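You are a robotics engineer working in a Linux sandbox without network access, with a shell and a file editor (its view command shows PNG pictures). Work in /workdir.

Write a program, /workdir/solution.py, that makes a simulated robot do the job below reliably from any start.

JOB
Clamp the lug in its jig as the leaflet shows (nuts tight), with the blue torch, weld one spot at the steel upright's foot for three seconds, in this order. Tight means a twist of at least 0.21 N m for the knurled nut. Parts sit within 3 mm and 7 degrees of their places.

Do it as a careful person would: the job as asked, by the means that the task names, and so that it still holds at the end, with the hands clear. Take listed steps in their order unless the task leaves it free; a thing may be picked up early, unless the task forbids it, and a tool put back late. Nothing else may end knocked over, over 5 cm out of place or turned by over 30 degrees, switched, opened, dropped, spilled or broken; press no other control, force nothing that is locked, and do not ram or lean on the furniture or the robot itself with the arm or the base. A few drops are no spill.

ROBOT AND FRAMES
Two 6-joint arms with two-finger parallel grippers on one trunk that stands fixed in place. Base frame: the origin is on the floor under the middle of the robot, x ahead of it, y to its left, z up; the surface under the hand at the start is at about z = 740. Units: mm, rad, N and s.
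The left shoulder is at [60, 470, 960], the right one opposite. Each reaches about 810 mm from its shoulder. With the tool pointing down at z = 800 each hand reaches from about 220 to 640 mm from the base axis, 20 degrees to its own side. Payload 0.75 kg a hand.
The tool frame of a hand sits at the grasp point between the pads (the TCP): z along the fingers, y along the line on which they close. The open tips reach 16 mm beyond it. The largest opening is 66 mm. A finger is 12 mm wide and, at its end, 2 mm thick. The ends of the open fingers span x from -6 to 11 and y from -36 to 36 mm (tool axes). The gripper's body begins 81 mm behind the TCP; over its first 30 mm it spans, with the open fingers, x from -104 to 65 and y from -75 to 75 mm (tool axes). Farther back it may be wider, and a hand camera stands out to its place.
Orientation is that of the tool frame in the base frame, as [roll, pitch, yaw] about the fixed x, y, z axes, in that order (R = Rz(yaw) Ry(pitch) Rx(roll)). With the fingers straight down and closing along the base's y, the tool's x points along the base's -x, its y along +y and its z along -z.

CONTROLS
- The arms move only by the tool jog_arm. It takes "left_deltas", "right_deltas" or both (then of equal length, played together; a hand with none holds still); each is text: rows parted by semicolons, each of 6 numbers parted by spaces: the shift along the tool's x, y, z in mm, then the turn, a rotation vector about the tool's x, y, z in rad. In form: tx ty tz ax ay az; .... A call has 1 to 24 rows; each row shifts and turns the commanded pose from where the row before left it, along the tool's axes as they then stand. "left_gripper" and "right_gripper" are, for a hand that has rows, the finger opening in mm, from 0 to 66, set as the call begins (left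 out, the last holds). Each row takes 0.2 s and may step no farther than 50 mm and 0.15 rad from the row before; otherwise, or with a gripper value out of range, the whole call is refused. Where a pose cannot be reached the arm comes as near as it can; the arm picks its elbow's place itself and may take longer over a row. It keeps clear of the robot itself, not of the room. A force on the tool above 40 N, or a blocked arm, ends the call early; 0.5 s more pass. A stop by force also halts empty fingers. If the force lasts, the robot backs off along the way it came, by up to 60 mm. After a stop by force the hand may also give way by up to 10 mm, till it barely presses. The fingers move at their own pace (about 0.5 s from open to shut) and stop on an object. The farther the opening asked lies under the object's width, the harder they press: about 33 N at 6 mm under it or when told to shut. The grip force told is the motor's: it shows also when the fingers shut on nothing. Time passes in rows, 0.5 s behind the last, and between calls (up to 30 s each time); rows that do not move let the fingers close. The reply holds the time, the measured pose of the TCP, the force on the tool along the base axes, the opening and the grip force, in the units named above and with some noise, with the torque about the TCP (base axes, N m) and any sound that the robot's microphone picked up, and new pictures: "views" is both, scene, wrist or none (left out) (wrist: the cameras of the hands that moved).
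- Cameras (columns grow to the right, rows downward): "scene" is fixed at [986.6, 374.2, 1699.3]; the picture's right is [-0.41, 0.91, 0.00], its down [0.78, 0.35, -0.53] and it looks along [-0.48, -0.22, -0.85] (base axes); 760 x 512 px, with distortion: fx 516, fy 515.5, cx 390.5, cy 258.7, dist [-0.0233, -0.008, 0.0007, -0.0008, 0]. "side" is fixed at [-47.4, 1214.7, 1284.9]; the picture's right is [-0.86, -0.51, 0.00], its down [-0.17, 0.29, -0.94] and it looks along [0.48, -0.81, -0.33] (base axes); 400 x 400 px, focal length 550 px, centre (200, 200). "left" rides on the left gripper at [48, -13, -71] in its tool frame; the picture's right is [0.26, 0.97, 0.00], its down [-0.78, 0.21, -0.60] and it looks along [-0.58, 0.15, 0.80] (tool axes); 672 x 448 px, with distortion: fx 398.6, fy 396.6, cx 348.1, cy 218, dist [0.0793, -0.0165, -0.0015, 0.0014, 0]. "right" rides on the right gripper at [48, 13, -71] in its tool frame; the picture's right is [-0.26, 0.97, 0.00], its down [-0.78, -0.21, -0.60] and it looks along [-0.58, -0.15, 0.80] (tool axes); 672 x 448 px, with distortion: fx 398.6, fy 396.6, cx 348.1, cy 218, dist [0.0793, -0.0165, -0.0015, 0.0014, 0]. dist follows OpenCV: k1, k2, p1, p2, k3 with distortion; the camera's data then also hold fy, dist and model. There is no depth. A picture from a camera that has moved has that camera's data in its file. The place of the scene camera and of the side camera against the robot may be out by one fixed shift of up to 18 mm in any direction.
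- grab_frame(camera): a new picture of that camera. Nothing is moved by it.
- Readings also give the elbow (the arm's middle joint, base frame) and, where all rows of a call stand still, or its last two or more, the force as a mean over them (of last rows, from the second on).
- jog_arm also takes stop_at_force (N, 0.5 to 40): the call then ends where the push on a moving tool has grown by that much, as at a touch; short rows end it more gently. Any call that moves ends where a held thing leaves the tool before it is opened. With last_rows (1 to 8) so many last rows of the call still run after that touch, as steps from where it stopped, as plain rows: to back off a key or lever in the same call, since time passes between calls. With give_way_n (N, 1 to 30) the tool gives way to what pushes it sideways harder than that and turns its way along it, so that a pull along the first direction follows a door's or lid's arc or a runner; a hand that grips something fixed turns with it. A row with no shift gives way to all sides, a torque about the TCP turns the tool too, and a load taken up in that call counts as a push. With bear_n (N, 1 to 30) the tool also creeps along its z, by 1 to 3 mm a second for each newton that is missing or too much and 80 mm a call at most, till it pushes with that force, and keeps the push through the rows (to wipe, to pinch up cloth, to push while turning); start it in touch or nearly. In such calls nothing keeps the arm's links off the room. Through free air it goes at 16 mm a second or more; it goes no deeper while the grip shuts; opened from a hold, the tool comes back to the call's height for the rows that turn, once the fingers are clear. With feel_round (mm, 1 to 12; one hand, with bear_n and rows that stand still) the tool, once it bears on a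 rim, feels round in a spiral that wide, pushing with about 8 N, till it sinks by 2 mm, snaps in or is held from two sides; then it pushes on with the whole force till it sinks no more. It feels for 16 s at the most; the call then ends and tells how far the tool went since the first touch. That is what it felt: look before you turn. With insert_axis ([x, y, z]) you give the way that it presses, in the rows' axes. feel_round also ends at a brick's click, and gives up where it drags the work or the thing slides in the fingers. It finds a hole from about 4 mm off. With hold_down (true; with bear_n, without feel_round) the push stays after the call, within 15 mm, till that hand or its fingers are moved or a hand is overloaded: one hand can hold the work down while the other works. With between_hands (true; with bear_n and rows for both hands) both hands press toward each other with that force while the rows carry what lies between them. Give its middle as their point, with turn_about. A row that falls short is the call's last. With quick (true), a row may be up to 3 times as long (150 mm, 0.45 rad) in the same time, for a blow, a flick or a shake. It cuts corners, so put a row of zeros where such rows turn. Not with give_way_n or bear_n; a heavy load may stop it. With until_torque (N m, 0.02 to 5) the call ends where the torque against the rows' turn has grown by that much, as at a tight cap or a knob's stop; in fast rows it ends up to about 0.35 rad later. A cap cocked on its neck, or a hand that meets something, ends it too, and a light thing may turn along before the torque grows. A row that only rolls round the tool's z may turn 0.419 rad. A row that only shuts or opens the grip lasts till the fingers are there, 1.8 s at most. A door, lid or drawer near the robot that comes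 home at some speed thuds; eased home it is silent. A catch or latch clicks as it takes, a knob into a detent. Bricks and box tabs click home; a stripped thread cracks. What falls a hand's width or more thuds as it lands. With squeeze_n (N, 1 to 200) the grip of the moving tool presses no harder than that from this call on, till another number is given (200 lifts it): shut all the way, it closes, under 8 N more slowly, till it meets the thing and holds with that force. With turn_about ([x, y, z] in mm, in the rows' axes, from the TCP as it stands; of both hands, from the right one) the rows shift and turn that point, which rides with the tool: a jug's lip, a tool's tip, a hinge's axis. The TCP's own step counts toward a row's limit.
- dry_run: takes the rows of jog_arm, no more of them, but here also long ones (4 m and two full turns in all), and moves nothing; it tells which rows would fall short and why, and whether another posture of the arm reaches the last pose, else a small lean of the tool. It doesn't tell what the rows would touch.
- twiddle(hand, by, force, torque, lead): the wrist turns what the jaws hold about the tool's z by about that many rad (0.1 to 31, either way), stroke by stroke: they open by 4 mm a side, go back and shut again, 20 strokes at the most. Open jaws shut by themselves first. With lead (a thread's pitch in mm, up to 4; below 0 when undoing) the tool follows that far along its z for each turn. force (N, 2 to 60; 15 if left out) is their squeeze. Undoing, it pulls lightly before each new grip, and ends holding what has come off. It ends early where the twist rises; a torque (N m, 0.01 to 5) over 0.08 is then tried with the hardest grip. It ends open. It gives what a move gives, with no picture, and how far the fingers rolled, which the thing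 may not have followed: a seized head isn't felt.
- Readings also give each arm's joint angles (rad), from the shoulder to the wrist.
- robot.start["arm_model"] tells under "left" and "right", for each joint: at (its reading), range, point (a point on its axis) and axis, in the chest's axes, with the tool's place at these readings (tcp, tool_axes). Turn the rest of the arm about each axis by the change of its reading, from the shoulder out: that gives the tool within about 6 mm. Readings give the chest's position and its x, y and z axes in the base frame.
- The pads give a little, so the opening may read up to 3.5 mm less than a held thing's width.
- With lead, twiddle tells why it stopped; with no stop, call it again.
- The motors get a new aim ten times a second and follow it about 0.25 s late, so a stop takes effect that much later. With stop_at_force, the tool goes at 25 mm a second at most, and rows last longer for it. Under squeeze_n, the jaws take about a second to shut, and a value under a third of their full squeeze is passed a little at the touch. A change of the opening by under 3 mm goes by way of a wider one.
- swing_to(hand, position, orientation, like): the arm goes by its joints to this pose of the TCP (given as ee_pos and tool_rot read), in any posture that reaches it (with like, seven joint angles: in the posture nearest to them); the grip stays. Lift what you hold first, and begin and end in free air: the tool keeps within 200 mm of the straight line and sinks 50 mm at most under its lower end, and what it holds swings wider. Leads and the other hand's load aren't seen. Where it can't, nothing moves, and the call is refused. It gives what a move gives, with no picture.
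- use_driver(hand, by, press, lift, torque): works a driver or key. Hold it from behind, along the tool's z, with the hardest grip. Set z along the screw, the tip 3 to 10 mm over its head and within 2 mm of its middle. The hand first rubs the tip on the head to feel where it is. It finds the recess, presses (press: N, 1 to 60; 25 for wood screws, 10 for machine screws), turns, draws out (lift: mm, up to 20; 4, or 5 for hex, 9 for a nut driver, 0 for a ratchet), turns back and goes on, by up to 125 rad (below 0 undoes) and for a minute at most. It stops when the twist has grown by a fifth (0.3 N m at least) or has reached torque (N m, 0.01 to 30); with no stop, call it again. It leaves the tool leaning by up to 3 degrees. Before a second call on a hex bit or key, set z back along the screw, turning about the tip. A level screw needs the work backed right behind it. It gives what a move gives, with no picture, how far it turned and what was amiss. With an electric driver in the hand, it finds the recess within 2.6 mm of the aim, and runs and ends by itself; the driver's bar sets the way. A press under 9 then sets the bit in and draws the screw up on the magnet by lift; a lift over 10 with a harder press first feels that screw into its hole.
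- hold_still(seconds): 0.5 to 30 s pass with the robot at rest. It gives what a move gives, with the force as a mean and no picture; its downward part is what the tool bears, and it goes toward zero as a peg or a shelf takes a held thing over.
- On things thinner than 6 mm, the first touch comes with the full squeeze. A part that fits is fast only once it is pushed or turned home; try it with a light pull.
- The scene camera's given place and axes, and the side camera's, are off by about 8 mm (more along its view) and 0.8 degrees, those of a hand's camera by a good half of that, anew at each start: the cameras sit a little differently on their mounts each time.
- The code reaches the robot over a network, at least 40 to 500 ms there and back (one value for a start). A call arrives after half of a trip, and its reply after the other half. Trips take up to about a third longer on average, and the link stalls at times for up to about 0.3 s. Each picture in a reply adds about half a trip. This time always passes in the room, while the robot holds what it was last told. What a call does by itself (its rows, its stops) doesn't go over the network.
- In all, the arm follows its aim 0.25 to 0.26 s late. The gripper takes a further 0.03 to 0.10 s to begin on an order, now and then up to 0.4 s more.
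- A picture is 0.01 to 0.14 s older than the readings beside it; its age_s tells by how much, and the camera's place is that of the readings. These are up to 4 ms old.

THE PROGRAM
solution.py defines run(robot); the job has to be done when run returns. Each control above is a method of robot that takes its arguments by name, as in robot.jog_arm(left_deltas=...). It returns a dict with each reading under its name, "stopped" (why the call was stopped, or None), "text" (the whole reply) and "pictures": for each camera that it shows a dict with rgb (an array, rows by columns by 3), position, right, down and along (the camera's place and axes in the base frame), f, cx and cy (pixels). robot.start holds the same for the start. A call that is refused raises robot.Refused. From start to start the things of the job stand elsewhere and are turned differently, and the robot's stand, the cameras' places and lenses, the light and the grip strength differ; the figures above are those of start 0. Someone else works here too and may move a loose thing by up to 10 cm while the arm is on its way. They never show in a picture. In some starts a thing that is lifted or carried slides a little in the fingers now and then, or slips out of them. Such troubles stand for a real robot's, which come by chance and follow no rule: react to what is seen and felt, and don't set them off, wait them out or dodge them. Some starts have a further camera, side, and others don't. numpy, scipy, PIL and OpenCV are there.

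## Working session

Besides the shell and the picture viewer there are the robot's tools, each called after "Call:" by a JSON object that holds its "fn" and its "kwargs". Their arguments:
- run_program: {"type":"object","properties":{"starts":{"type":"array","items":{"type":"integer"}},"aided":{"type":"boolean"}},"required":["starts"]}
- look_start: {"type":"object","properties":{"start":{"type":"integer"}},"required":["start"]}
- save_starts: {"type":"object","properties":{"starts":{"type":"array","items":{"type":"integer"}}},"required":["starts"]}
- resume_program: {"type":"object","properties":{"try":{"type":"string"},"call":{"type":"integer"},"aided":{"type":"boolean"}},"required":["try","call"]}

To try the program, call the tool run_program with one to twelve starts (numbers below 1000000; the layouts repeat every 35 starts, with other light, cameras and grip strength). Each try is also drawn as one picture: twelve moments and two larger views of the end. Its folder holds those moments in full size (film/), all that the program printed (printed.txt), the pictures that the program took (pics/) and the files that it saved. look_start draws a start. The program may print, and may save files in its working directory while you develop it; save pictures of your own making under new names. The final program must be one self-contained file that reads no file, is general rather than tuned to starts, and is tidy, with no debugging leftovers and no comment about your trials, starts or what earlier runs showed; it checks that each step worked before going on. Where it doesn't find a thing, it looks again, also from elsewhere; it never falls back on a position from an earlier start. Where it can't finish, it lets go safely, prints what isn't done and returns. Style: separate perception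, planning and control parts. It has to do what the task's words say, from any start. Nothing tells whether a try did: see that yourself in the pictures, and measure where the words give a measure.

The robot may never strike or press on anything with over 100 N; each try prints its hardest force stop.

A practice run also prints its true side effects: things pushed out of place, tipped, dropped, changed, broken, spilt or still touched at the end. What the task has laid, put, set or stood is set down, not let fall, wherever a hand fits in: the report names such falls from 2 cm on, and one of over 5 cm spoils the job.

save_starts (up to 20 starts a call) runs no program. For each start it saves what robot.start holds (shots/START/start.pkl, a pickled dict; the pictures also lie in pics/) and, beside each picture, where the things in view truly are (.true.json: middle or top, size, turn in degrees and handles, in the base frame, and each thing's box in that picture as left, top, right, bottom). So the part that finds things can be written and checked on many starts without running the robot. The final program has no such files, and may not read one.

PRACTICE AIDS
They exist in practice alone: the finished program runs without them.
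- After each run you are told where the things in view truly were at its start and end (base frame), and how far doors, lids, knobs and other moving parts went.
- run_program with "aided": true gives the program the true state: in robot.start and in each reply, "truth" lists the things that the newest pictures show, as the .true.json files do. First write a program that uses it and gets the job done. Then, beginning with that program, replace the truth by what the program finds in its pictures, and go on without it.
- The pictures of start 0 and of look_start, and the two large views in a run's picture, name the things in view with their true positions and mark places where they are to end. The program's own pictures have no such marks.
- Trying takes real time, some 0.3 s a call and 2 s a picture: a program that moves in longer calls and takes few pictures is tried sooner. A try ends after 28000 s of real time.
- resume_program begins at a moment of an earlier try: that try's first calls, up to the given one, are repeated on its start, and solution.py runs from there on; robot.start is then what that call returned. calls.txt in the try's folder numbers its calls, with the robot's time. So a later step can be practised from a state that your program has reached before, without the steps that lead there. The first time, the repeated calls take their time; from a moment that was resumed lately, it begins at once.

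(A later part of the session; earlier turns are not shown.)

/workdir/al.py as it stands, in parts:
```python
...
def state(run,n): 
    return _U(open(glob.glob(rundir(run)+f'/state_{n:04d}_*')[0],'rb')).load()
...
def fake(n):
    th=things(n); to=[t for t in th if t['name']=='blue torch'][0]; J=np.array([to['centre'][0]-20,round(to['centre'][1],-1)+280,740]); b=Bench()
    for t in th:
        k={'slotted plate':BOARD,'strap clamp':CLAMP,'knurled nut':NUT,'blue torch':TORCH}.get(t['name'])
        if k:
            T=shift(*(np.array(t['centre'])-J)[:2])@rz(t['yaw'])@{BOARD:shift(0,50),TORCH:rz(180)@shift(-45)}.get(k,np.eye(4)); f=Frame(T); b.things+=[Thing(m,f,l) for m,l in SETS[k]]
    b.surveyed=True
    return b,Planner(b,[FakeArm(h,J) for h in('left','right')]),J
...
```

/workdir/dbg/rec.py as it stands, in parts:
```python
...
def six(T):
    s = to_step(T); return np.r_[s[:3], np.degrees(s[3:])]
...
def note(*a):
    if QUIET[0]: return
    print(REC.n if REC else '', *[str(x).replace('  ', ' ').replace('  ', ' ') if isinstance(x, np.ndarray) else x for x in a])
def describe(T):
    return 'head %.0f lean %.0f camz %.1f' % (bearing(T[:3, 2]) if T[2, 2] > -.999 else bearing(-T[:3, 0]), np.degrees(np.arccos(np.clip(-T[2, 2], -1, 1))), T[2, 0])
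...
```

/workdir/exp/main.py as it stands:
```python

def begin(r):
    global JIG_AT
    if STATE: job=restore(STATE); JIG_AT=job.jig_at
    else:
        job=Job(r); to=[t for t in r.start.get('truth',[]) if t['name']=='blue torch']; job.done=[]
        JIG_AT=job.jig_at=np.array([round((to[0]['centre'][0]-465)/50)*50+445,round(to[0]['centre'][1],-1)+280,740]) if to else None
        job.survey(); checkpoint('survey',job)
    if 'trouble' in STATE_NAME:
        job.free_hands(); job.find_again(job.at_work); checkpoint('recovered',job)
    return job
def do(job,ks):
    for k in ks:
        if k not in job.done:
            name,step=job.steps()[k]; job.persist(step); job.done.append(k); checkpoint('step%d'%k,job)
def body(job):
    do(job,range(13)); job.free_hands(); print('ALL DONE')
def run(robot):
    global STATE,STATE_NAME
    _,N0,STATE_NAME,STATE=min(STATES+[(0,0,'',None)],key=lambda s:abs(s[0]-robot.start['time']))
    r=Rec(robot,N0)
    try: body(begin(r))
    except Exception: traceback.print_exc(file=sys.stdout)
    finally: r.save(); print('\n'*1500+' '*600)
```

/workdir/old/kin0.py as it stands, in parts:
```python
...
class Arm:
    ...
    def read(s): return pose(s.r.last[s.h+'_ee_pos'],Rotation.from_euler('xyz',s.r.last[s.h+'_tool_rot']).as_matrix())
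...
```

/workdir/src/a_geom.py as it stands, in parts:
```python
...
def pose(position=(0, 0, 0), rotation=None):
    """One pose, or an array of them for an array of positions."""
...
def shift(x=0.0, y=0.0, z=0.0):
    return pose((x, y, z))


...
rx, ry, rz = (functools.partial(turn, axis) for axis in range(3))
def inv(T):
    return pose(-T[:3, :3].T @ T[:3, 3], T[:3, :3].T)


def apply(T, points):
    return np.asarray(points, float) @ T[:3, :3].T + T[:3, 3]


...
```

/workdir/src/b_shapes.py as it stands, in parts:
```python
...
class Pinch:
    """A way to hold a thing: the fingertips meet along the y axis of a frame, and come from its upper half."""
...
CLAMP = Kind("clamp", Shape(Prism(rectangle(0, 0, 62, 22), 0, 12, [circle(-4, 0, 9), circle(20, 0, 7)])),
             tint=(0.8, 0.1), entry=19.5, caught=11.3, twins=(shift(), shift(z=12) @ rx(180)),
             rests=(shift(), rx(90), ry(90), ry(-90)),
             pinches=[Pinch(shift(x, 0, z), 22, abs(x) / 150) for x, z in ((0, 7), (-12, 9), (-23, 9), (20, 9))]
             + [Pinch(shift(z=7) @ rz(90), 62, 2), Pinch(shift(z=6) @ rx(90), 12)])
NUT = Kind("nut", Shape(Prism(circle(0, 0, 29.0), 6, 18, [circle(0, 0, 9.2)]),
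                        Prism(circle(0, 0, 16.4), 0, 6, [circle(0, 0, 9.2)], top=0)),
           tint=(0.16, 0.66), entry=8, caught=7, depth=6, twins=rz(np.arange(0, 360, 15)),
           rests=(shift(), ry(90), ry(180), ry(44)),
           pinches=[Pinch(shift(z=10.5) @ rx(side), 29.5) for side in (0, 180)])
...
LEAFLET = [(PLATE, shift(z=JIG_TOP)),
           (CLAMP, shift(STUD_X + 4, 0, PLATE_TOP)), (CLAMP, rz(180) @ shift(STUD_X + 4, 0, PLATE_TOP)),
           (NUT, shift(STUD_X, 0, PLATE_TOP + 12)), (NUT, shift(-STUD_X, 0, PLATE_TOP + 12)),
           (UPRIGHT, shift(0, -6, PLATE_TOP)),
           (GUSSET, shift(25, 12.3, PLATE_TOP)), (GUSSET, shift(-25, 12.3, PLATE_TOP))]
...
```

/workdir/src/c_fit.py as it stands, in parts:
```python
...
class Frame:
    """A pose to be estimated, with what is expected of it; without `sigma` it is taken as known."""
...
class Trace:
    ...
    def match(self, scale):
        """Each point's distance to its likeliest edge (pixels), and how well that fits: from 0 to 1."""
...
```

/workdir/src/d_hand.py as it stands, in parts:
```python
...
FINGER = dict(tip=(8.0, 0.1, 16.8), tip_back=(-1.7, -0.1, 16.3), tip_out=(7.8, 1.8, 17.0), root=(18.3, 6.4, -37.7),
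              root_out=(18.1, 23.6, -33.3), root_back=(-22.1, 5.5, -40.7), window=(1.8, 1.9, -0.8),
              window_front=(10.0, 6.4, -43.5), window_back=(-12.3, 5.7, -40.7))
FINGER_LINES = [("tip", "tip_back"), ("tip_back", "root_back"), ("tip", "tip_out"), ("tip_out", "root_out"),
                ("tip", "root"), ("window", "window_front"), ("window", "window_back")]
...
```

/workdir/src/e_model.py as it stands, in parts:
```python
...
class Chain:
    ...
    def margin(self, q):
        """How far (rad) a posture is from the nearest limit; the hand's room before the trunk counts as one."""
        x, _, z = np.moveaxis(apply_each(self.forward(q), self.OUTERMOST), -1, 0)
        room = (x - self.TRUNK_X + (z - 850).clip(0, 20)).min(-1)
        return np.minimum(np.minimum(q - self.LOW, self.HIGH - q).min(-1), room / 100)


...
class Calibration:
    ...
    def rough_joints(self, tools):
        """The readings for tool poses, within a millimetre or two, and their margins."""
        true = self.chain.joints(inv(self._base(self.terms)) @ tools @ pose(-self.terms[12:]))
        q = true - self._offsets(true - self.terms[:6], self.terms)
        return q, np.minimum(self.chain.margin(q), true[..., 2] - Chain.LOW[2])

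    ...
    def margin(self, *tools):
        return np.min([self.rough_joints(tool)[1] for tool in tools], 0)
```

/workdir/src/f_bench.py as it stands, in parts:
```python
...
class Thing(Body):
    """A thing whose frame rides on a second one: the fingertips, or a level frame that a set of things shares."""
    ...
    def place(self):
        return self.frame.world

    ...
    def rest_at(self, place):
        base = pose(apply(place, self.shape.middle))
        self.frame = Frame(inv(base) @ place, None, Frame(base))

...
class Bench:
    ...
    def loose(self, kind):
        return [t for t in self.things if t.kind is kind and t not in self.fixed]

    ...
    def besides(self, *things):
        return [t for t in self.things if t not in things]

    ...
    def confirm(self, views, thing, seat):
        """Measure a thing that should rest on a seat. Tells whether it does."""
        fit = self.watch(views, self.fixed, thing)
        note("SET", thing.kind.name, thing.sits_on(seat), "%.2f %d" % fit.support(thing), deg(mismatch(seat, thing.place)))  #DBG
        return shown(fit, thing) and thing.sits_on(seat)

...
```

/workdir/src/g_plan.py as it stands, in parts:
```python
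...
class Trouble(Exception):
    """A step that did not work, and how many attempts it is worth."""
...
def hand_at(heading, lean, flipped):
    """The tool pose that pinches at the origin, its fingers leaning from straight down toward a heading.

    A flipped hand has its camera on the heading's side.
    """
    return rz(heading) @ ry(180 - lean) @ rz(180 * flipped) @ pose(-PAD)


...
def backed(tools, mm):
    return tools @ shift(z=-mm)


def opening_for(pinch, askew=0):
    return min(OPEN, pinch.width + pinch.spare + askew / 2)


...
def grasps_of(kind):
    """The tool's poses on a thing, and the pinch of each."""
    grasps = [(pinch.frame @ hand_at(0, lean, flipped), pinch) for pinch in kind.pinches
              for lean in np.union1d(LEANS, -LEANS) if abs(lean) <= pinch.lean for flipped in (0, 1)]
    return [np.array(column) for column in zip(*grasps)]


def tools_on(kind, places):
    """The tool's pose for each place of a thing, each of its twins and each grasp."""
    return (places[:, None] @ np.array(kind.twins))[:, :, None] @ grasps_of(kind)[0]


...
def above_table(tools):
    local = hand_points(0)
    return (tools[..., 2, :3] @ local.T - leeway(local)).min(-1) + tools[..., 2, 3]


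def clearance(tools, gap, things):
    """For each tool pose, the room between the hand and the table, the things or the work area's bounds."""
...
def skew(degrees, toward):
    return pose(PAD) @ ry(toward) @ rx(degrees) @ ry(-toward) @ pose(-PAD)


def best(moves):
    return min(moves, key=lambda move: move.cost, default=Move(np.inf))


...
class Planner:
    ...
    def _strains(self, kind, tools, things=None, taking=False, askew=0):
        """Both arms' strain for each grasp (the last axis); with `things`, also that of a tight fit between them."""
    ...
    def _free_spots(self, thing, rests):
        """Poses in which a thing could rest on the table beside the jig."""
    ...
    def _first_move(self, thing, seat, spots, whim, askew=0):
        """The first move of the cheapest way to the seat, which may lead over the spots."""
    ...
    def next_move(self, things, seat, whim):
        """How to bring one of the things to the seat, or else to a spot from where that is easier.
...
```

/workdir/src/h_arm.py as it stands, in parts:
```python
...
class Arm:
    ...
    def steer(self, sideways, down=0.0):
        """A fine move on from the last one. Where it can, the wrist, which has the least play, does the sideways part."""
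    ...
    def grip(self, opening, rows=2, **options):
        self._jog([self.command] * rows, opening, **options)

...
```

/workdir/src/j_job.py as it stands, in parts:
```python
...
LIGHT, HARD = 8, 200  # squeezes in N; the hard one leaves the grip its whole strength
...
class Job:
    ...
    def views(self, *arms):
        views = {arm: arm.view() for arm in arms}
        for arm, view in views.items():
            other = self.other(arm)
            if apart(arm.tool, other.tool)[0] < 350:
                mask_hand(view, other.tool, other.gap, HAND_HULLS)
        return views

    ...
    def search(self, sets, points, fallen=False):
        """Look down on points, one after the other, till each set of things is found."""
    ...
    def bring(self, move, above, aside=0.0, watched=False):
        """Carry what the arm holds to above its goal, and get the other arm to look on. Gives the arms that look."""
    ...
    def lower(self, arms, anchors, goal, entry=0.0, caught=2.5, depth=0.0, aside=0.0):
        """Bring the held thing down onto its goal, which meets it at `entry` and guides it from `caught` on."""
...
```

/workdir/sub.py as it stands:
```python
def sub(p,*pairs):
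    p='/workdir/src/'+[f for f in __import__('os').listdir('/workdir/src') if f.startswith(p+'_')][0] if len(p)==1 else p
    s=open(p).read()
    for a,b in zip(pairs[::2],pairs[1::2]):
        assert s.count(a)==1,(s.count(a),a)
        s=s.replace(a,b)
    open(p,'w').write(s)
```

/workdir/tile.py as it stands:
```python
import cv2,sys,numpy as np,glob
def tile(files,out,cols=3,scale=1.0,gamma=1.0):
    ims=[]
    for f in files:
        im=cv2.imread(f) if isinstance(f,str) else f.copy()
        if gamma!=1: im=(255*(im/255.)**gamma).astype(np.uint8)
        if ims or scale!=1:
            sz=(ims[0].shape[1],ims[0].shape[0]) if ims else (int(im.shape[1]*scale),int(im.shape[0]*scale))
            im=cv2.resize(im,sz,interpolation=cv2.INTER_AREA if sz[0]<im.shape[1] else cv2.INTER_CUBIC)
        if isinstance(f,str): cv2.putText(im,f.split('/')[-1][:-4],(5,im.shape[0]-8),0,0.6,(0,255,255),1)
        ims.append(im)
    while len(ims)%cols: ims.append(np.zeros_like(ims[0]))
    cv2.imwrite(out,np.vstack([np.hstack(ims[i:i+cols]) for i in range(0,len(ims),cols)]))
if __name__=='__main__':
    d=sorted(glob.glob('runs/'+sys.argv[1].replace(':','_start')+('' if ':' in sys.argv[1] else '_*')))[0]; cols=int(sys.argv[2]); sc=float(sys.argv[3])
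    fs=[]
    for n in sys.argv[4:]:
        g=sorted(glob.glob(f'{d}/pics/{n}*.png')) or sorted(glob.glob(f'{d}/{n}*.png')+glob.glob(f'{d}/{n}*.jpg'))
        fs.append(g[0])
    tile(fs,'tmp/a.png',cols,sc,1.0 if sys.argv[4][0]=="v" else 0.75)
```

```bash
cd /workdir; cat > tmp/x.py <<'E'
import glob,re,numpy as np
rows=[]
for f in sorted(glob.glob('runs/03[5-9]*/printed.txt')+glob.glob('runs/04*/printed.txt')):
    L=open(f).read().split('\n')
    for i,l in enumerate(L):
        m=re.match(r'(\d+) gripped (\S+) \[(.*)\]',l)
        if m:
            v=np.array(m[3].split(),float); d=np.linalg.norm(v[:3]); rows.append(d)
            if d>2.5:
                nxt=[x for x in L[i+1:] if re.search('TROUBLE|SET|MOVE',x)][:1]; prev=[x for x in L[:i] if re.search('MOVE|WELD',x)][-1]
                print(f[5:18],m[1],m[2],v[:3],'|',prev.split()[2],re.findall(r'pinch \S+(?: askew \d+)?',prev),'|',nxt[0][:50] if nxt else '')
print(len(rows),np.percentile(rows,[50,90,99]))
E
python3 - < tmp/x.py
```

```text
035_start1125 146 21.2 [-1.37  1.8   1.32] | clamp ['pinch 2'] | 189 SET clamp True 0.91 271 [-0.63 -0.29 0.06 0.22
035_start1134 580 0.0 [ 2.5   2.78 15.33] | nut ['pinch 0'] | 580 TROUBLE the fingers missed the nut
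035_start1134 609 28.9 [0.97 1.88 1.7 ] | nut ['pinch 0'] | 665 SET nut True 0.65 164 [ 0.44 0.4 4.38 -0.04 0.
035_start1139 86 57.7 [-4.1   0.55  1.82] | plate ['pinch 0'] | 134 SET plate True 0.94 645 [ 0.41 -0.01 0.06 -0.0
035_start1141 791 4.8 [3.08 0.52 2.47] | gusset ['pinch 0'] | 825 SET gusset True 0.80 149 [ 0.24 0.72 -0.17 0.0
035_start1152 193 21.6 [-1.69  2.54  0.06] | clamp ['pinch None'] | 210 MOVE clamp left [-136.24 260.59 0.  -0.  -0. -
039_start1100 560 0.0 [-1.19  0.68  7.97] | gusset ['pinch 6 askew 0'] | 560 TROUBLE the fingers missed the gusset
039_start1113 401 0.0 [ 1.64 -0.21  6.99] | upright ['pinch 11 askew 0'] | 401 TROUBLE the fingers missed the upright
040_start1089 144 5.6 [-2.44 -0.82  2.88] | upright ['pinch 0 askew 0'] | 180 SET upright True 0.79 334 [ 0.3 -0.13 -0.02 0.
040_start1089 308 29.2 [-1.08 -3.75  5.97] | gusset ['pinch 3 askew 0'] | 330 MOVE gusset left final 2.4 pinch 0 askew 0 hea
040_start1091 339 0.0 [-1.93  0.29  1.72] | gusset ['pinch 9 askew 15'] | 339 TROUBLE the fingers missed the gusset
040_start1091 370 42.3 [-2.03 -1.17  3.36] | gusset ['pinch 9 askew 0'] | 390 MOVE gusset left [40.22 95.35 7.4 0. 0. 96.43]
040_start1098 411 0.0 [-1.    1.91  5.65] | gusset ['pinch 2 askew 0'] | 411 TROUBLE the fingers missed the gusset
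040_start1098 438 29.2 [0.62 1.9  3.28] | gusset ['pinch 2 askew 0'] | 456 MOVE gusset left final 2.6 pinch 0 askew 0 hea
040_start1103 197 16.2 [-2.55 -1.56  0.97] | upright ['pinch 11 askew 0'] | 345 SET upright False 0.26 324 [-1.24 -0.3 6.3 1.7
041_start1206 241 21.7 [-0.89 -2.1  -1.58] | clamp ['pinch 3 askew 15'] | 286 SET clamp True 0.85 276 [ 0.03 -0.18 -0.16 0.7
041_start1222 210 0.0 [-7.65  0.21  7.65] | clamp ['pinch 2 askew 28'] | 210 TROUBLE the fingers missed the clamp
605 [0.75006666 1.41051944 4.50246655]
```

```bash
cd /workdir; cat > tmp/x.py <<'E'
from sub import sub
sub('g','''    finger = [np.linspace(FINGER[a], FINGER[b], 5) for a, b in FINGER_LINES[1:2] + FINGER_LINES[3:5]]
''','''    finger = [np.linspace(FINGER[a], FINGER[b], 9)[[0, 1, 2, 4, 6, 8]] for a, b in FINGER_LINES[1:2] + FINGER_LINES[3:5]]
''','''0.15 * (2.5 - room).clip(0) - room.clip(None, 0), np.inf)''','''0.15 * (2.5 - room).clip(0) - 2 * room.clip(None, 0), np.inf)''',
'''        for bearable, rests, askew in [(6, kind.rests[:1], 0)] + [(16 + a / 2, kind.rests, a) for a in (0, 15, 28, 40)]:
            if move.cost > bearable:
                move = best([move] + [self._first_move(thing, seat, self._free_spots(thing, rests), whim, askew)
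                                      for thing in things])
''','''        for bearable, rests, skews in (6, kind.rests[:1], [0]), (16, kind.rests, [0]), (23, kind.rests, [15, 28, 40]):
            if move.cost > bearable:
                move = best([move] + [self._first_move(thing, seat, self._free_spots(thing, rests), whim, askew)
                                      for thing in things for askew in skews])
''')
sub('j','''        arm.grip(0, squeeze_n=HARD)
        note("gripped"''','''        if np.linalg.norm(miss[:3]) > 5.5:
            raise Trouble(f"the hand does not get down to the {kind.name}")
        arm.grip(0, squeeze_n=HARD)
        note("gripped"''')
E
python3 - < tmp/x.py; cat > tmp/y.py <<'E'
from al import *
job=state('041:1222',193)
for t in job.bench.things: t.kind=globals()[t.kind.name.upper()]
th=job.bench.loose(CLAMP)[0]; P=job.planner
for a in (15,28,40,50):
    t0=time.time(); m=P._first_move(th,LEAFLET[2][1],P._free_spots(th,CLAMP.rests),0,a)
    if m.cost<99:
        T=th.place@m.grasp@skew(m.askew,m.toward)
        print(a,m.cost,CLAMP.pinches.index(m.pinch),describe(T),T[2,1],m.arm.calibration.margin(T),clearance(T[None],opening_for(m.pinch,a),job.bench.besides(th)),time.time()-t0)
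E
python3 - < tmp/y.py
```

```text
28 8.975570993423462 1 head -3 lean 45 camz 0.7 0.0014937836550345822 0.025208815465112888 [0.31] 6.477186918258667
40 8.693130748271942 1 head -23 lean 38 camz 0.6 0.11293440736081006 0.06368940540326173 [0.16] 4.339953422546387
```

```bash
cd /workdir; sed -i 's|pinch.spare + askew / 2)|pinch.spare + askew / 3)|' src/g_plan.py; python3 - < tmp/y.py; (N='range(0,35,2)' python3 - < tmp/plan.py > tmp/p0.txt 2>&1 &  N='range(1,35,2)' python3 - < tmp/plan.py > tmp/p1.txt 2>&1; wait); sort -n tmp/p0.txt tmp/p1.txt | cut -c1-230
```

```text
28 8.423071143229802 2 head -11 lean 44 camz 0.7 0.15433633891019202 0.09818492807741275 [-0.34] 5.018487215042114
40 8.063552545309067 1 head -18 lean 42 camz 0.7 0.04615491208312132 0.08999089543169281 [1.99] 5.478255748748779
Still running in the background as job /tmp/bash_jobs.1000/82322dcbfea9 (pid 16352).
```

```bash
cd /workdir; sleep 120; sort -n tmp/p0.txt tmp/p1.txt | cut -c1-230
```

```text
0 [495.  20.] pL35f:27 c2L35f:15 cL28f:38 nR41f:19 (L35/78) nR28f:41 (L0/150) uL28f:31 gL20f:15 gL10f:25 w0.27 25s
1 [495. -30.] pL45f:11 cL20f:34>c2R35f:19 c4L20:20 nR35f:28 (R41/96) nR35f:33 (R0/150) uL45f:19 gL35:09 gL28:23 w0.55 32s
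2 [445. -80.] pL20f:36>pR20f:31 cL20f:31>cR20f:30 cL28f:12 nR28f:37 (R10/144) nR35f:39 (R0/150) uL28f:29>uR35f:35 gL28f:42>gL49f:20 gL28f:30>gL41f:31 w0.84 59s
3 [495. -30.] pL45f:11 cL20f:32>c2R35f:19 cL28f:21>cL28f:26 nR35f:28 (R41/96) nR35f:37 (R0/150) uL10:54>uR20f:34 gL20f:34>gL49f:16 gL20f:42>gL41f:31 w0.55 53s
4 [495. -30.] pL45f:11 c4L10:21>c2R35f:19 c4L41f:09 nR35f:28 (R41/96) nR35f:37 (R0/150) uL45f:13 gL20f:32>gL49f:16 gL28:19 w0.55 41s
5 [495. -30.] pL45f:11 cL20f:26>c2R35f:19 cL28f:16 nR35f:28 (R41/96) nR35f:37 (R0/150) uL49f:19 gL41:14 gL28:25 w0.55 30s
6 [495.  20.] pL35f:27 c2L35f:15 cL28f:42 nR41f:19 (L35/78) nR28f:41 (L0/150) uL28:16 gL20f:32>gL41f:27 gL10:54>gL35f:41 w0.27 34s
7 [495. -30.] pL45f:11 c2R35f:19 c2L41f:15>c1R20f:25 nR35f:28 (R41/96) nR35f:37 (R0/150) uL0:53>uR20f:34 gL0:53>gL49f:16 gL0:53>gL41f:31 w0.55 43s
8 [445. -80.] pL20f:36>pR28f:32 c4R28f:30 c3L28:16 nR28f:37 (R10/144) nR35f:35 (R0/150) uL55f:04 gL28f:29>gL49f:20 gL35f:37>gL41f:31 w0.84 48s
9 [545.  20.] pL41f:17 cL20f:44>c2L55:04 cL20f:27 nL45f:12 (L45/54) nR28f:31 (L20/144) uL55f:27 gL20f:33>gL49f:08 gL20f:15 w0.46 43s
10 [495. -30.] pL45f:11 cL0:33>c2R35f:19 c2L41f:15>cR20f:27 nR35f:28 (R41/96) nR35f:37 (R0/150) uL55f:19 gL20f:25>gL45f:16 gL10:33>gL41f:31 w0.55 45s
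11 [495. -30.] pL20f:40>pR35f:24 cL20f:45>c2R35f:19 cL28f:25>cL28f:26 nR35f:28 (R41/96) nR35f:36 (R0/150) uL55f:19 gL28f:30>gL45f:16 gL28f:21>gL41f:31 w0.55 48s
12 [545.  20.] pL41f:17 cL20f:48>c2L55:04 cL20:28 nR55:06 (L45/54) nR28f:34 (L20/144) uL49f:18 gL28f:32>gL49f:08 gL20f:36>gL41f:27 w0.46 45s
13 [445. -80.] pL10f:40>pR20f:36 cR28f:35 c4L45:03 nR28f:31 (R10/144) nR35f:32 (R0/150) uL55f:04 gL35:12 gL20:12 w0.84 33s
14 [545.  20.] pL41f:17 cL20f:31>c2L55:04 cL20f:22 nL45f:11 (L45/54) nR28f:34 (L20/144) uL49f:13 gL20f:31>gL49f:08 gL28f:19 w0.46 42s
15 [445. -30.] pL20f:12 c2R35f:08 cL10:26 nR28f:36 (R35/126) nR35f:37 (L0/144) uL49f:27 gL20:09 gL20f:34>gL35f:42 w0.36 29s
16 [445. -80.] pL20f:35>pR20f:29 c1R28f:25 c3~15L35:-0.16 nR28f:37 (R10/144) nR35f:47 (R0/150) uL20f:27>uR35f:35 gL20f:33>gL49f:20 gL20f:42>gL41f:31 w0.84 76s
17 [445.  20.] pL35f:36 c1L35f:26 cL20f:37 nR35f:30 (L28/108) nR28f:34 (L0/144) uL20f:34 gL35f:32>gL35f:37 gL45f:32>gL35f:41 w0.26 40s
18 [495. -30.] pL45f:11 c2R35f:19 cL28f:26 nR35f:28 (R41/96) nR20f:05 (R0/150) uL55f:12 gL20:41>gL49f:16 gL20:37>gL41f:31 w0.55 41s
19 [545. -80.] pL20f:26>pR20f:13 c2R35:19 cL28f:26>cR28f:30 nR41f:26 (R41/84) nR20f:28 (R0/150) uL28f:31>uR35f:39 FAIL-gusset gL35f:31>gL62:01 w1.28 134s
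20 [445.  20.] pL35f:36 c1L35f:26 cL20f:37 nR35f:30 (L28/108) nR28f:36 (L0/144) uL49f:33 gL35f:31>gL35f:41 gL20f:30>gL35f:41 w0.26 35s
21 [445.  20.] pL35f:36 c1L35f:26 c4L45:06 nR35f:30 (L28/108) nR41f:21 (L0/144) uL20f:40 gL20f:34 gL20f:47 w0.26 25s
22 [445.  20.] pL35f:36 c1L20f:15 cL20f:37 nR35f:30 (L28/108) nR28f:36 (L0/144) uL20f:35 gL49f:31>gL35f:41 gL20f:32>gL35f:41 w0.26 38s
23 [445.  20.] pL35f:26 c1L28f:23 c4L28f:14 nR35f:30 (L28/108) nR28f:36 (L0/144) uL35f:45 gL28f:39 gL10f:40 w0.26 23s
24 [445. -30.] pL35f:20 c2L41f:11 c4L35f:14 nR28f:36 (R35/126) nR35f:37 (L0/144) uL49f:29 gL28:10 gL20f:29>gL35f:38 w0.36 31s
25 [445.  20.] pL35f:36 c1L35f:26 cL20f:37 nL35f:26 (L28/108) nR28f:36 (L0/144) uL28f:32 gL20:09 gL10f:41>gL28f:44 w0.26 33s
26 [495. -30.] pL45f:11 cL10f:38>c2R35f:19 cL20f:33>cR28f:26 nR35f:28 (R41/96) nR10f:28 (R0/150) uL49f:17 gL28f:32>gL49f:16 gL20f:36>gL41f:31 w0.55 42s
27 [495. -30.] pL45f:11 c2R45:07 cL20f:22 nR35f:28 (R41/96) nR35f:37 (R0/150) uL49f:19 gL35f:11 gL20f:18 w0.55 25s
28 [495.  20.] pL20:18 cL20f:33>c2L35f:15 cL28f:30 nL35f:16 (L35/78) nR28f:35 (L0/150) uL35f:36 gL28f:38>gL41f:27 gL20f:44>gL35f:41 w0.27 30s
29 [545.  20.] pL41f:17 c2L49:02 cL28f:29 nR55:06 (L45/54) nR28f:28 (L20/144) u2L28:11 gL20f:29>gL49f:08 gL0:33>gL41f:27 w0.46 30s
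30 [495. -30.] pL45f:11 cL20f:31>c2R35f:19 cL28f:26 nR35f:28 (R41/96) nR0:29 (R0/150) uL49f:18 gL20f:39>gL49f:16 gL28f:34>gL41f:31 w0.55 35s
31 [445. -80.] pL20f:46>pR20f:26 cL20f:30>cR28f:35 c1L41f:25>cR20f:33 nR28f:37 (R10/144) nR35f:47 (R0/150) uL20f:27>uR35f:40 gL45f:31>gL45f:19 gL20:12 w0.84 43s
32 [545.  20.] pL41f:17 cL20f:37>c2L55:04 c2~28L41f:-0.16>cL28f:33 nR55:06 (L45/54) nR28f:34 (L20/144) uL35f:06 gL10:30>gL49f:08 gL10:34>gL41f:27 w0.46 36s
33 [495.  20.] pL35f:27 c1L35f:11 c4L20:30>cL28f:30 nR41f:19 (L35/78) nR28f:41 (L0/150) uL20f:24 gL28f:23 gL20f:34 w0.27 25s
34 [445.  20.] pL35f:36 c1L28f:23 cL20f:37 nR35f:30 (L28/108) nR28f:36 (L0/144) uL28f:44 gL20f:34 gL20f:47 w0.26 11s
```

```bash
cd /workdir; ls runs/035_start1139 | grep state | tail -8; cat > tmp/y.py <<'E'
from al import *
b,P,J=fake(19)
b.things=[b.jig]+[Thing(k,Frame(s)) for k,s in LEAFLET[:6]]
seat=LEAFLET[6][1]
arm=P.arms[1]
res=[]
for y,z in ((11,6),(9,7),(7,10),(9,10),(5,14),(11,9)):
  for flip in (0,1):
    for lean in range(0,24,2):
        for cant in np.arange(0,22,1.):
            goal=shift(z=3)@seat@shift(z=-7.4)@ry(-cant)@shift(z=7.4)
            T=goal@shift(0,y,z)@rz(90)@hand_at(0,lean,flip)
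            m=arm.calibration.margin(T,shift(z=30)@T,backed(T,35))
            if m>0.0:
                print((y,z),flip,'lean',lean,'cant',cant,'margin %.2f %.2f'%(m,arm.calibration.margin(T)),'room %.1f %.1f'%(clearance(T[None],6,b.things)[0],clearance(T[None],20,b.things)[0]),arm.calibration.rough_joints(T)[0]) if clearance(T[None],6,b.things)[0]>-2.5 else 0
                break
E
python3 - < tmp/y.py
```

```text
state_0775_recovered.pkl
state_0775_trouble.pkl
state_0777_recovered.pkl
state_0777_trouble.pkl
state_0779_recovered.pkl
state_0779_trouble.pkl
state_0781_recovered.pkl
state_0781_trouble.pkl
(11, 6) 0 lean 2 cant 20.0 margin 0.05 0.08 room -1.3 0.2 [ 0.76  1.36  0.38 -0.23  1.14 -0.75]
(11, 6) 1 lean 0 cant 20.0 margin 0.03 0.06 room -2.4 -2.4 [ 0.76  1.37  0.36 -0.26  1.17  2.4 ]
(11, 6) 1 lean 20 cant 5.0 margin 0.03 0.06 room -2.4 -2.4 [0.6  1.37 0.36 0.26 1.16 2.08]
(11, 6) 1 lean 22 cant 4.0 margin 0.04 0.07 room -1.3 -1.3 [0.59 1.37 0.37 0.31 1.15 2.06]
(9, 7) 0 lean 0 cant 21.0 margin 0.03 0.06 room 0.1 1.7 [ 0.77  1.36  0.36 -0.28  1.16 -0.72]
(9, 7) 0 lean 2 cant 19.0 margin 0.02 0.05 room -1.4 0.3 [ 0.75  1.36  0.35 -0.22  1.16 -0.77]
(9, 7) 0 lean 4 cant 17.0 margin 0.00 0.04 room -2.0 -0.9 [ 0.73  1.37  0.34 -0.16  1.17 -0.81]
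(9, 7) 1 lean 18 cant 6.0 margin 0.03 0.06 room -1.5 -1.5 [0.61 1.36 0.36 0.22 1.16 2.11]
(9, 7) 1 lean 20 cant 5.0 margin 0.05 0.08 room -0.5 -0.5 [0.6  1.36 0.38 0.26 1.15 2.08]
(9, 7) 1 lean 22 cant 3.0 margin 0.00 0.03 room -1.1 -1.1 [0.58 1.38 0.33 0.31 1.19 2.06]
(7, 10) 0 lean 0 cant 20.0 margin 0.01 0.05 room 2.4 3.8 [ 0.76  1.36  0.35 -0.26  1.18 -0.74]
(7, 10) 0 lean 2 cant 19.0 margin 0.06 0.09 room 1.6 2.0 [ 0.75  1.34  0.39 -0.22  1.15 -0.76]
(7, 10) 0 lean 4 cant 17.0 margin 0.04 0.08 room 0.2 0.2 [ 0.73  1.34  0.38 -0.16  1.16 -0.81]
(7, 10) 0 lean 6 cant 15.0 margin 0.02 0.06 room -1.6 -1.6 [ 0.71  1.35  0.36 -0.1   1.17 -0.84]
(7, 10) 1 lean 14 cant 8.0 margin 0.01 0.05 room -1.8 -1.8 [0.64 1.35 0.35 0.12 1.18 2.16]
(7, 10) 1 lean 16 cant 7.0 margin 0.04 0.07 room -1.1 -1.1 [0.62 1.35 0.37 0.17 1.17 2.13]
(7, 10) 1 lean 18 cant 6.0 margin 0.05 0.09 room -1.8 -1.8 [0.61 1.34 0.39 0.22 1.15 2.1 ]
(7, 10) 1 lean 20 cant 4.0 margin 0.01 0.04 room -2.5 -2.5 [0.59 1.37 0.34 0.27 1.19 2.08]
(9, 10) 0 lean 0 cant 21.0 margin 0.04 0.07 room 2.8 4.5 [ 0.77  1.35  0.37 -0.28  1.16 -0.72]
(9, 10) 0 lean 2 cant 19.0 margin 0.03 0.06 room 1.6 3.1 [ 0.75  1.35  0.36 -0.22  1.16 -0.76]
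(9, 10) 0 lean 4 cant 17.0 margin 0.01 0.05 room 1.0 2.0 [ 0.73  1.36  0.35 -0.16  1.17 -0.8 ]
(9, 10) 0 lean 6 cant 16.0 margin 0.05 0.09 room 0.2 0.4 [ 0.72  1.34  0.39 -0.11  1.14 -0.83]
(9, 10) 0 lean 8 cant 14.0 margin 0.02 0.06 room -1.3 -1.3 [ 0.7   1.35  0.36 -0.05  1.16 -0.87]
(9, 10) 1 lean 18 cant 6.0 margin 0.03 0.07 room -1.5 -1.5 [0.61 1.35 0.37 0.21 1.16 2.11]
(9, 10) 1 lean 20 cant 5.0 margin 0.05 0.08 room -0.5 -0.5 [0.6  1.35 0.38 0.26 1.15 2.08]
(9, 10) 1 lean 22 cant 4.0 margin 0.06 0.09 room -1.1 -1.1 [0.59 1.35 0.39 0.31 1.15 2.05]
(5, 14) 0 lean 0 cant 20.0 margin 0.05 0.09 room 1.8 1.8 [ 0.76  1.34  0.39 -0.26  1.17 -0.74]
(5, 14) 0 lean 2 cant 18.0 margin 0.04 0.08 room -0.0 -0.0 [ 0.74  1.34  0.38 -0.2   1.18 -0.78]
(5, 14) 0 lean 4 cant 16.0 margin 0.01 0.06 room -1.8 -1.8 [ 0.73  1.34  0.36 -0.14  1.19 -0.82]
(5, 14) 1 lean 0 cant 18.0 margin 0.02 0.06 room -2.4 -2.4 [ 0.75  1.35  0.36 -0.23  1.21  2.37]
(5, 14) 1 lean 10 cant 11.0 margin 0.06 0.10 room -2.3 -2.3 [0.67 1.32 0.4  0.02 1.16 2.22]
(5, 14) 1 lean 12 cant 9.0 margin 0.02 0.06 room -1.5 -1.5 [0.65 1.34 0.36 0.08 1.19 2.18]
(5, 14) 1 lean 14 cant 8.0 margin 0.04 0.08 room -2.3 -2.3 [0.64 1.33 0.38 0.12 1.17 2.16]
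(11, 9) 0 lean 0 cant 21.0 margin 0.01 0.04 room 2.9 3.5 [ 0.77  1.37  0.34 -0.27  1.17 -0.72]
(11, 9) 0 lean 2 cant 20.0 margin 0.06 0.09 room 1.1 2.7 [ 0.76  1.35  0.39 -0.23  1.14 -0.75]
(11, 9) 0 lean 4 cant 18.0 margin 0.04 0.08 room -0.2 1.2 [ 0.74  1.35  0.38 -0.17  1.14 -0.79]
(11, 9) 0 lean 6 cant 16.0 margin 0.02 0.06 room -0.8 0.1 [ 0.72  1.35  0.36 -0.11  1.15 -0.83]
(11, 9) 0 lean 8 cant 15.0 margin 0.06 0.09 room -1.7 -0.9 [ 0.71  1.34  0.39 -0.07  1.13 -0.86]
(11, 9) 0 lean 10 cant 13.0 margin 0.03 0.07 room -2.1 -2.0 [ 0.69  1.35  0.37 -0.01  1.14 -0.9 ]
(11, 9) 1 lean 0 cant 20.0 margin 0.04 0.07 room -2.4 -2.4 [ 0.76  1.35  0.37 -0.26  1.17  2.4 ]
(11, 9) 1 lean 20 cant 5.0 margin 0.03 0.06 room -2.4 -2.4 [0.6  1.36 0.36 0.26 1.16 2.08]
(11, 9) 1 lean 22 cant 4.0 margin 0.04 0.07 room -1.3 -1.3 [0.59 1.36 0.37 0.31 1.15 2.06]
```

```bash
cd /workdir; sed -i 's|FINGER\[b\], 9)\[\[0, 1, 2, 4, 6, 8\]\] for|FINGER[b], 9) for|' src/g_plan.py; ls runs/035_start1139 | grep step5; cat > tmp/y.py <<'E'
from al import *
b,P,J=fake(19)
job=state('035:1139',769)
b.things=[b.jig]+[Thing(k,Frame(s)) for k,s in LEAFLET[:6]]
seat=LEAFLET[6][1]
for arm in (P.arms[1],job.arms[1]):
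 for y,z in ((9,10),(9,13),(11.5,11),(12,12),(7,16)):
  for flip in (0,1):
    for lean in range(6,24,2):
        for cant in np.arange(0,22,.5):
            goal=shift(z=4)@seat@shift(z=-7.4)@ry(-cant)@shift(z=7.4)
            T=goal@shift(0,y,z)@rz(90)@hand_at(0,lean,flip)
            m=arm.calibration.margin(T,shift(z=32)@T,backed(T,35))
            if m>0.0:
                print((y,z),flip,'lean',lean,'cant',cant,'margin %.2f %.2f'%(m,arm.calibration.margin(T)),'room %.1f %.1f'%(clearance(T[None],6,b.things)[0],clearance(T[None],20,b.things)[0]),arm.calibration.rough_joints(T)[0]) if clearance(T[None],6,b.things)[0]>-3.5 else 0
                break
 print()
E
python3 - < tmp/y.py
```

```text
state_0769_step5.pkl
(9, 10) 0 lean 6 cant 15.5 margin 0.01 0.06 room 0.4 0.4 [ 0.72  1.35  0.36 -0.1   1.16 -0.84]
(9, 10) 0 lean 8 cant 14.0 margin 0.02 0.06 room -1.3 -1.3 [ 0.7   1.35  0.36 -0.05  1.16 -0.87]
(9, 10) 0 lean 10 cant 12.5 margin 0.02 0.06 room -3.0 -3.0 [ 0.69  1.34  0.36 -0.    1.16 -0.9 ]
(9, 13) 0 lean 6 cant 15.5 margin 0.02 0.07 room 0.4 0.4 [ 0.72  1.34  0.37 -0.11  1.16 -0.84]
(9, 13) 0 lean 8 cant 14.0 margin 0.02 0.07 room -1.3 -1.3 [ 0.7   1.34  0.37 -0.05  1.16 -0.87]
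(9, 13) 0 lean 10 cant 12.5 margin 0.02 0.07 room -3.0 -3.0 [ 0.69  1.34  0.37 -0.    1.16 -0.9 ]
(11.5, 11) 0 lean 6 cant 16.0 margin 0.01 0.06 room 2.1 2.9 [ 0.72  1.35  0.36 -0.11  1.16 -0.83]
(11.5, 11) 0 lean 8 cant 14.5 margin 0.02 0.06 room 1.2 1.2 [ 0.71  1.34  0.36 -0.06  1.15 -0.86]
(11.5, 11) 0 lean 10 cant 13.0 margin 0.02 0.06 room -0.5 -0.5 [ 0.69  1.34  0.36 -0.01  1.15 -0.9 ]
(11.5, 11) 0 lean 12 cant 11.5 margin 0.02 0.06 room -2.1 -2.1 [ 0.68  1.34  0.36  0.04  1.15 -0.93]
(11.5, 11) 1 lean 20 cant 5.0 margin 0.01 0.05 room -3.3 -3.3 [0.6  1.36 0.35 0.26 1.17 2.09]
(12, 12) 0 lean 6 cant 16.0 margin 0.01 0.06 room 3.1 3.4 [ 0.72  1.35  0.36 -0.11  1.16 -0.83]
(12, 12) 0 lean 8 cant 14.5 margin 0.01 0.06 room 1.7 1.7 [ 0.71  1.34  0.36 -0.06  1.15 -0.86]
(12, 12) 0 lean 10 cant 13.0 margin 0.01 0.06 room 0.0 0.0 [ 0.69  1.34  0.36 -0.01  1.15 -0.9 ]
(12, 12) 0 lean 12 cant 11.5 margin 0.01 0.06 room -1.6 -1.6 [ 0.68  1.34  0.36  0.04  1.15 -0.93]
(12, 12) 0 lean 14 cant 10.0 margin 0.01 0.05 room -3.3 -3.3 [ 0.66  1.35  0.35  0.1   1.16 -0.96]
(12, 12) 1 lean 20 cant 5.0 margin 0.01 0.05 room -3.4 -3.4 [0.6  1.36 0.35 0.26 1.17 2.09]
(7, 16) 0 lean 6 cant 15.0 margin 0.02 0.07 room -1.3 -1.2 [ 0.72  1.33  0.37 -0.1   1.17 -0.84]
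(7, 16) 0 lean 8 cant 13.5 margin 0.02 0.07 room -2.5 -2.7 [ 0.7   1.33  0.37 -0.05  1.17 -0.88]
(7, 16) 1 lean 20 cant 4.5 margin 0.03 0.07 room -2.8 -2.8 [0.6  1.34 0.37 0.27 1.18 2.08]
(7, 16) 1 lean 22 cant 3.0 margin 0.01 0.06 room -3.1 -3.1 [0.58 1.35 0.36 0.31 1.19 2.06]

(9, 10) 0 lean 6 cant 17.0 margin 0.01 0.05 room 0.4 0.4 [ 0.69  1.35  0.36 -0.06  1.17 -0.82]
(9, 10) 0 lean 8 cant 15.5 margin 0.01 0.06 room -1.3 -1.3 [ 0.68  1.35  0.36 -0.    1.17 -0.85]
(9, 10) 0 lean 10 cant 14.0 margin 0.01 0.06 room -3.0 -3.0 [ 0.66  1.35  0.36  0.05  1.17 -0.89]
(9, 13) 0 lean 6 cant 17.0 margin 0.02 0.06 room 0.4 0.4 [ 0.69  1.34  0.37 -0.06  1.17 -0.82]
(9, 13) 0 lean 8 cant 15.5 margin 0.02 0.07 room -1.3 -1.3 [ 0.68  1.34  0.37 -0.01  1.17 -0.85]
(9, 13) 0 lean 10 cant 14.0 margin 0.02 0.07 room -3.0 -3.0 [ 0.66  1.34  0.37  0.05  1.17 -0.89]
(11.5, 11) 0 lean 6 cant 17.5 margin 0.01 0.05 room 1.9 2.9 [ 0.7   1.35  0.36 -0.07  1.17 -0.81]
(11.5, 11) 0 lean 8 cant 16.0 margin 0.01 0.06 room 1.1 1.2 [ 0.68  1.35  0.36 -0.01  1.16 -0.85]
(11.5, 11) 0 lean 10 cant 14.5 margin 0.01 0.06 room -0.5 -0.5 [ 0.67  1.35  0.36  0.04  1.16 -0.88]
(11.5, 11) 0 lean 12 cant 13.0 margin 0.01 0.06 room -2.1 -2.1 [ 0.65  1.35  0.36  0.09  1.16 -0.91]
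(11.5, 11) 1 lean 20 cant 6.5 margin 0.01 0.05 room -3.3 -3.3 [0.58 1.36 0.35 0.31 1.18 2.1 ]
(12, 12) 0 lean 6 cant 17.5 margin 0.01 0.05 room 2.9 3.4 [ 0.7   1.35  0.36 -0.07  1.17 -0.81]
(12, 12) 0 lean 8 cant 16.0 margin 0.01 0.06 room 1.7 1.7 [ 0.68  1.35  0.36 -0.01  1.17 -0.85]
(12, 12) 0 lean 10 cant 14.5 margin 0.01 0.06 room 0.0 0.0 [ 0.67  1.35  0.36  0.04  1.16 -0.88]
(12, 12) 0 lean 12 cant 13.0 margin 0.01 0.05 room -1.6 -1.6 [ 0.65  1.35  0.36  0.09  1.16 -0.91]
(12, 12) 0 lean 14 cant 12.0 margin 0.03 0.08 room -3.3 -3.3 [ 0.64  1.34  0.38  0.14  1.15 -0.94]
(12, 12) 1 lean 20 cant 6.5 margin 0.00 0.05 room -3.4 -3.4 [0.58 1.36 0.35 0.31 1.19 2.1 ]
(7, 16) 0 lean 6 cant 16.5 margin 0.02 0.07 room -1.5 -1.2 [ 0.69  1.33  0.37 -0.05  1.18 -0.83]
(7, 16) 0 lean 8 cant 15.0 margin 0.02 0.07 room -3.0 -2.8 [ 0.67  1.33  0.38  0.    1.18 -0.86]
(7, 16) 0 lean 10 cant 13.5 margin 0.02 0.07 room -3.3 -3.5 [ 0.66  1.33  0.37  0.05  1.18 -0.89]
(7, 16) 1 lean 20 cant 6.0 margin 0.03 0.07 room -2.8 -2.8 [0.57 1.34 0.38 0.32 1.19 2.09]
(7, 16) 1 lean 22 cant 4.5 margin 0.01 0.05 room -3.1 -3.1 [0.55 1.35 0.36 0.37 1.2  2.07]
```

```bash
cd /workdir; cat > tmp/x.py <<'E'
from sub import sub
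sub('b','''    aside: float = 0.0  # how far along y it keeps off its neighbours on the way down
''','''    aside: float = 0.0  # how far along y it keeps off its neighbours on the way down
    cant: float = 0.0  # by how many degrees it may be canted and still enter its slot
''','''entry=7.3, caught=4, aside=9,
''','''entry=7.3, caught=4, aside=9, cant=18,
''','''              + [Pinch(shift(x, 0, 5), 30, 4''','''              + [Pinch(shift(0, 12, 12) @ rz(90), 6, 3, lean=10)]  # this one leaves most room for the upright
              + [Pinch(shift(x, 0, 5), 30, 4''')
sub('g','''    toward: float = 0.0  # which way they are askew
''','''    toward: float = 0.0  # which way they are askew
    cant: float = 0.0  # by how many degrees the goal is canted against the seat
''','''def best(moves):''','''def canted(place, kind, degrees):
    """A place with the thing tipped toward the robot about its lower end."""
    pivot = pose(apply(place, (0, 0, -kind.entry)))
    return pivot @ ry(-degrees) @ inv(pivot) @ place


def best(moves):''',
'things=None, taking=False, askew=0','things=None, lenient=False, askew=0','(0.7 if taking else 0.1)','(0.7 if lenient else 0.1)',
'above_table(tools[apt]) > -2 * taking','above_table(tools[apt]) > -2 * lenient',
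'''            strains[apt] += np.where(room > -2 * taking, 0.15 * (2.5 - room).clip(0) - 2 * room.clip(None, 0), np.inf)
''','''            squeeze = 0.15 * (2.5 - room).clip(0) - 2 * room.clip(None, 0)
            strains[apt] += np.where(room > -2 * lenient, squeeze, np.inf)
''','''    def _free_spots(self''','''    def _seating_strains(self, thing, seat):
        """The strains of seating a thing, and how far it is canted to bring the seat within reach."""
        kind, options = thing.kind, {}
        for cant in np.arange(0, kind.cant + 1, 1.5):
            seats = shift(z=cant / 3) @ canted(seat, kind, cant) @ rz([0, -40] if kind is NUT else [0])
            options[cant] = 2 * self._strains(kind, tools_on(kind, seats), self.bench.besides(thing), cant > 0).max(0)
            if options[cant].min() < 6:
                break
        cant = min(options, key=lambda cant: options[cant].min() + cant)
        return options[cant], cant

    def _free_spots(self''',
'''        seats = seat @ rz([0, -40] if kind is NUT else [0])
        checked = {0: taking, 1: 2 * self._strains(kind, tools_on(kind, seats), others).max(0)}
''','''        seating, cant = self._seating_strains(thing, seat)
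        places, checked = np.array([thing.place, canted(seat, kind, cant), *spots]), {0: taking, 1: seating}
''','''        (grasps, pinches), places = grasps_of(kind), np.array([thing.place, seat, *spots])
''','''        grasps, pinches = grasps_of(kind)
''','''                    askew, towards[here, choice])''','''                    askew, towards[here, choice], cant)''')
sub('j','''        arms = self.bring(move, kind.entry + 25, kind.aside, True)
        self.lower(arms, self.bench.fixed, move.goal, kind.entry, kind.caught, kind.depth, kind.aside)
''','''        arms, seat = self.bring(move, kind.entry + 25, kind.aside, True), canted(move.goal, kind, -move.cant)
        self.lower(arms, self.bench.fixed, move.goal, kind.entry, kind.caught + move.cant / 7, kind.depth, kind.aside)
        if move.cant:
            arm.right_up(5 + move.cant / 5)
            thing.rest_at(seat)
''','''        thing.rest_at(pose((x, y, z if kind is NUT else move.goal[2, 3]), move.goal[:3, :3]))
        if not self.bench.confirm(self.views(*arms), thing, move.goal):''','''        thing.rest_at(pose((x, y, z if kind is NUT else seat[2, 3]), seat[:3, :3]))
        if not self.bench.confirm(self.views(*arms), thing, seat):''')
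sub('h','''    def let_go(self):''','''    def right_up(self, mm):
        """Loosen the grip on a thing that is canted in its slot, and push it outward, so that it slides in."""
        self.held = None
        self.grip(self.gap + 9)
        for _ in range(3):
            self.steer((mm / 3, 0))

    def let_go(self):''')
E
python3 - < tmp/x.py; cat > tmp/y.py <<'E'
from al import *
job=state('035:1139',769)
for t in job.bench.things: t.kind=globals()[t.kind.name.upper()]
P=job.planner; b=job.bench
for kind,seat in LEAFLET[6:]:
    for att in range(4):
        t0=time.time(); m=P.next_move(b.loose(kind),seat,0); T=m.goal@m.grasp
        print(m.arm.hand,m.final,'cost %.1f'%m.cost,'cant',m.cant,'pinch',kind.pinches.index(m.pinch),m.askew,describe(m.thing.place@m.grasp),'->',describe(T),six(m.goal),'%.2f'%m.arm.calibration.margin(T),clearance(T[None],6,b.besides(m.thing)),'%.0fs'%(time.time()-t0))
        m.thing.rest_at(canted(m.goal,kind,-m.cant) if m.final else m.goal)
        if m.final: b.fixed.append(m.thing); break
E
python3 - < tmp/y.py
```

```text
left False cost 14.8 cant 6.0 pinch 0 0 head 21 lean 20 camz 0.3 -> head 17 lean 20 camz 0.3 [-107.36   83.64    7.4     0.      0.    -72.66] 0.22 [5.33] 14s
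right True cost 12.5 cant 6.0 pinch 0 0 head 17 lean 20 camz 0.3 -> head 74 lean 21 camz 0.3 [24.24 12.3  27.96  0.   -6.    0.  ] 0.14 [-1.94] 13s
left False cost 8.3 cant 0.0 pinch 0 0 head 21 lean 35 camz 0.6 -> head 84 lean 35 camz 0.6 [-92.21 291.47   7.4    0.     0.    -6.37] 0.31 [18.51] 3s
left True cost 6.1 cant 0.0 pinch 0 0 head -96 lean 55 camz -0.8 -> head -90 lean 55 camz -0.8 [-25.   12.3  28.    0.    0.    0. ] 0.04 [7.39] 3s
```

```bash
cd /workdir; cat > tmp/x.py <<'E'
from sub import sub
sub('g','things=None, lenient=False, askew=0','things=None, taking=False, askew=0, cant=0','(0.7 if lenient else 0.1)','(0.7 if taking else 0.1 + np.radians(cant))',
'above_table(tools[apt]) > -2 * lenient','above_table(tools[apt]) > -2 * taking','room > -2 * lenient, squeeze','room > (-2 if taking else -0.5), squeeze',
'self.bench.besides(thing), cant > 0).max(0)','others, cant=cant).max(0)','kind, options = thing.kind, {}','kind, others, options = thing.kind, self.bench.besides(thing), {}')
E
python3 - < tmp/x.py; python3 - < tmp/y.py; cat build.py; ls runs/035_start1139/state_0769*; python3 build.py exp/main.py 035:1139 769
```

```text
left False cost 12.0 cant 15.0 pinch 0 0 head 21 lean 28 camz 0.5 -> head -100 lean 28 camz 0.5 [-139.69   31.55    7.4     0.      0.    169.75] 0.30 [10.09] 13s
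right True cost 9.8 cant 15.0 pinch 2 0 head -100 lean 10 camz -0.2 -> head 34 lean 18 camz -0.2 [ 23.11  12.3   27.75   0.   -15.     0.  ] 0.09 [-2.66] 11s
left False cost 8.3 cant 0.0 pinch 0 0 head 21 lean 35 camz 0.6 -> head 84 lean 35 camz 0.6 [-92.21 291.47   7.4    0.     0.    -6.37] 0.31 [18.51] 3s
left True cost 6.1 cant 0.0 pinch 0 0 head -96 lean 55 camz -0.8 -> head -90 lean 55 camz -0.8 [-25.   12.3  28.    0.    0.    0. ] 0.04 [7.39] 3s
"""python3 build.py [exp/file.py] [run:start call]  -> solution.py (debug);  python3 build.py final"""
import sys,glob,base64,zlib,re
import os
a=sys.argv[1:]
src=''.join(open(f).read() for f in sorted(glob.glob('src/[a-z]_*.py')))
if a[:1]==['final']:
    src=''.join(l for l in src.splitlines(True) if '#DBG' not in l)
    src=re.sub(r'\n{4,}','\n\n\n',src).rstrip()+'\n'
else:
    src+=open('dbg/rec.py').read(); states=[]
    for r,n in zip(a[1::2],a[2::2]):
        n=int(n); d='runs/'+r.replace(':','_start'); d=d if os.path.isdir(d) else glob.glob(d+'_*')[0]; f=sorted(glob.glob(d+f'/state_{n:04d}_*.pkl'),key=os.path.getmtime)[-1]; print(f)
        t=[float(l.split()[1]) for l in open(d+'/calls.txt') if l.split()[:1]==[str(n)]][0]
        states.append((t,n,f,base64.b64encode(zlib.compress(open(f,'rb').read())).decode()))
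    src+=f'STATES={states!r}\n'+(open('exp/main.py').read() if a[0].startswith('exp/m_') else '')+open(a[0]).read()
compile(src,'solution.py','exec'); open('solution.py','w').write(src); print(len(src.splitlines()),'lines')
runs/035_start1139/state_0769_step5.pkl
runs/035_start1139/state_0769_trouble.pkl
runs/035_start1139/state_0769_trouble.pkl
2462 lines
```

```bash
cd /workdir; cat > exp/m_6.py <<'E'

LIMIT=1700
def body(job):
    do(job,[0,5,6,7,8,12] if JIG_AT[1]<-50 else [0,1,2]); print('ALL DONE')
E
python3 build.py exp/m_6.py
```

```text
2466 lines
```

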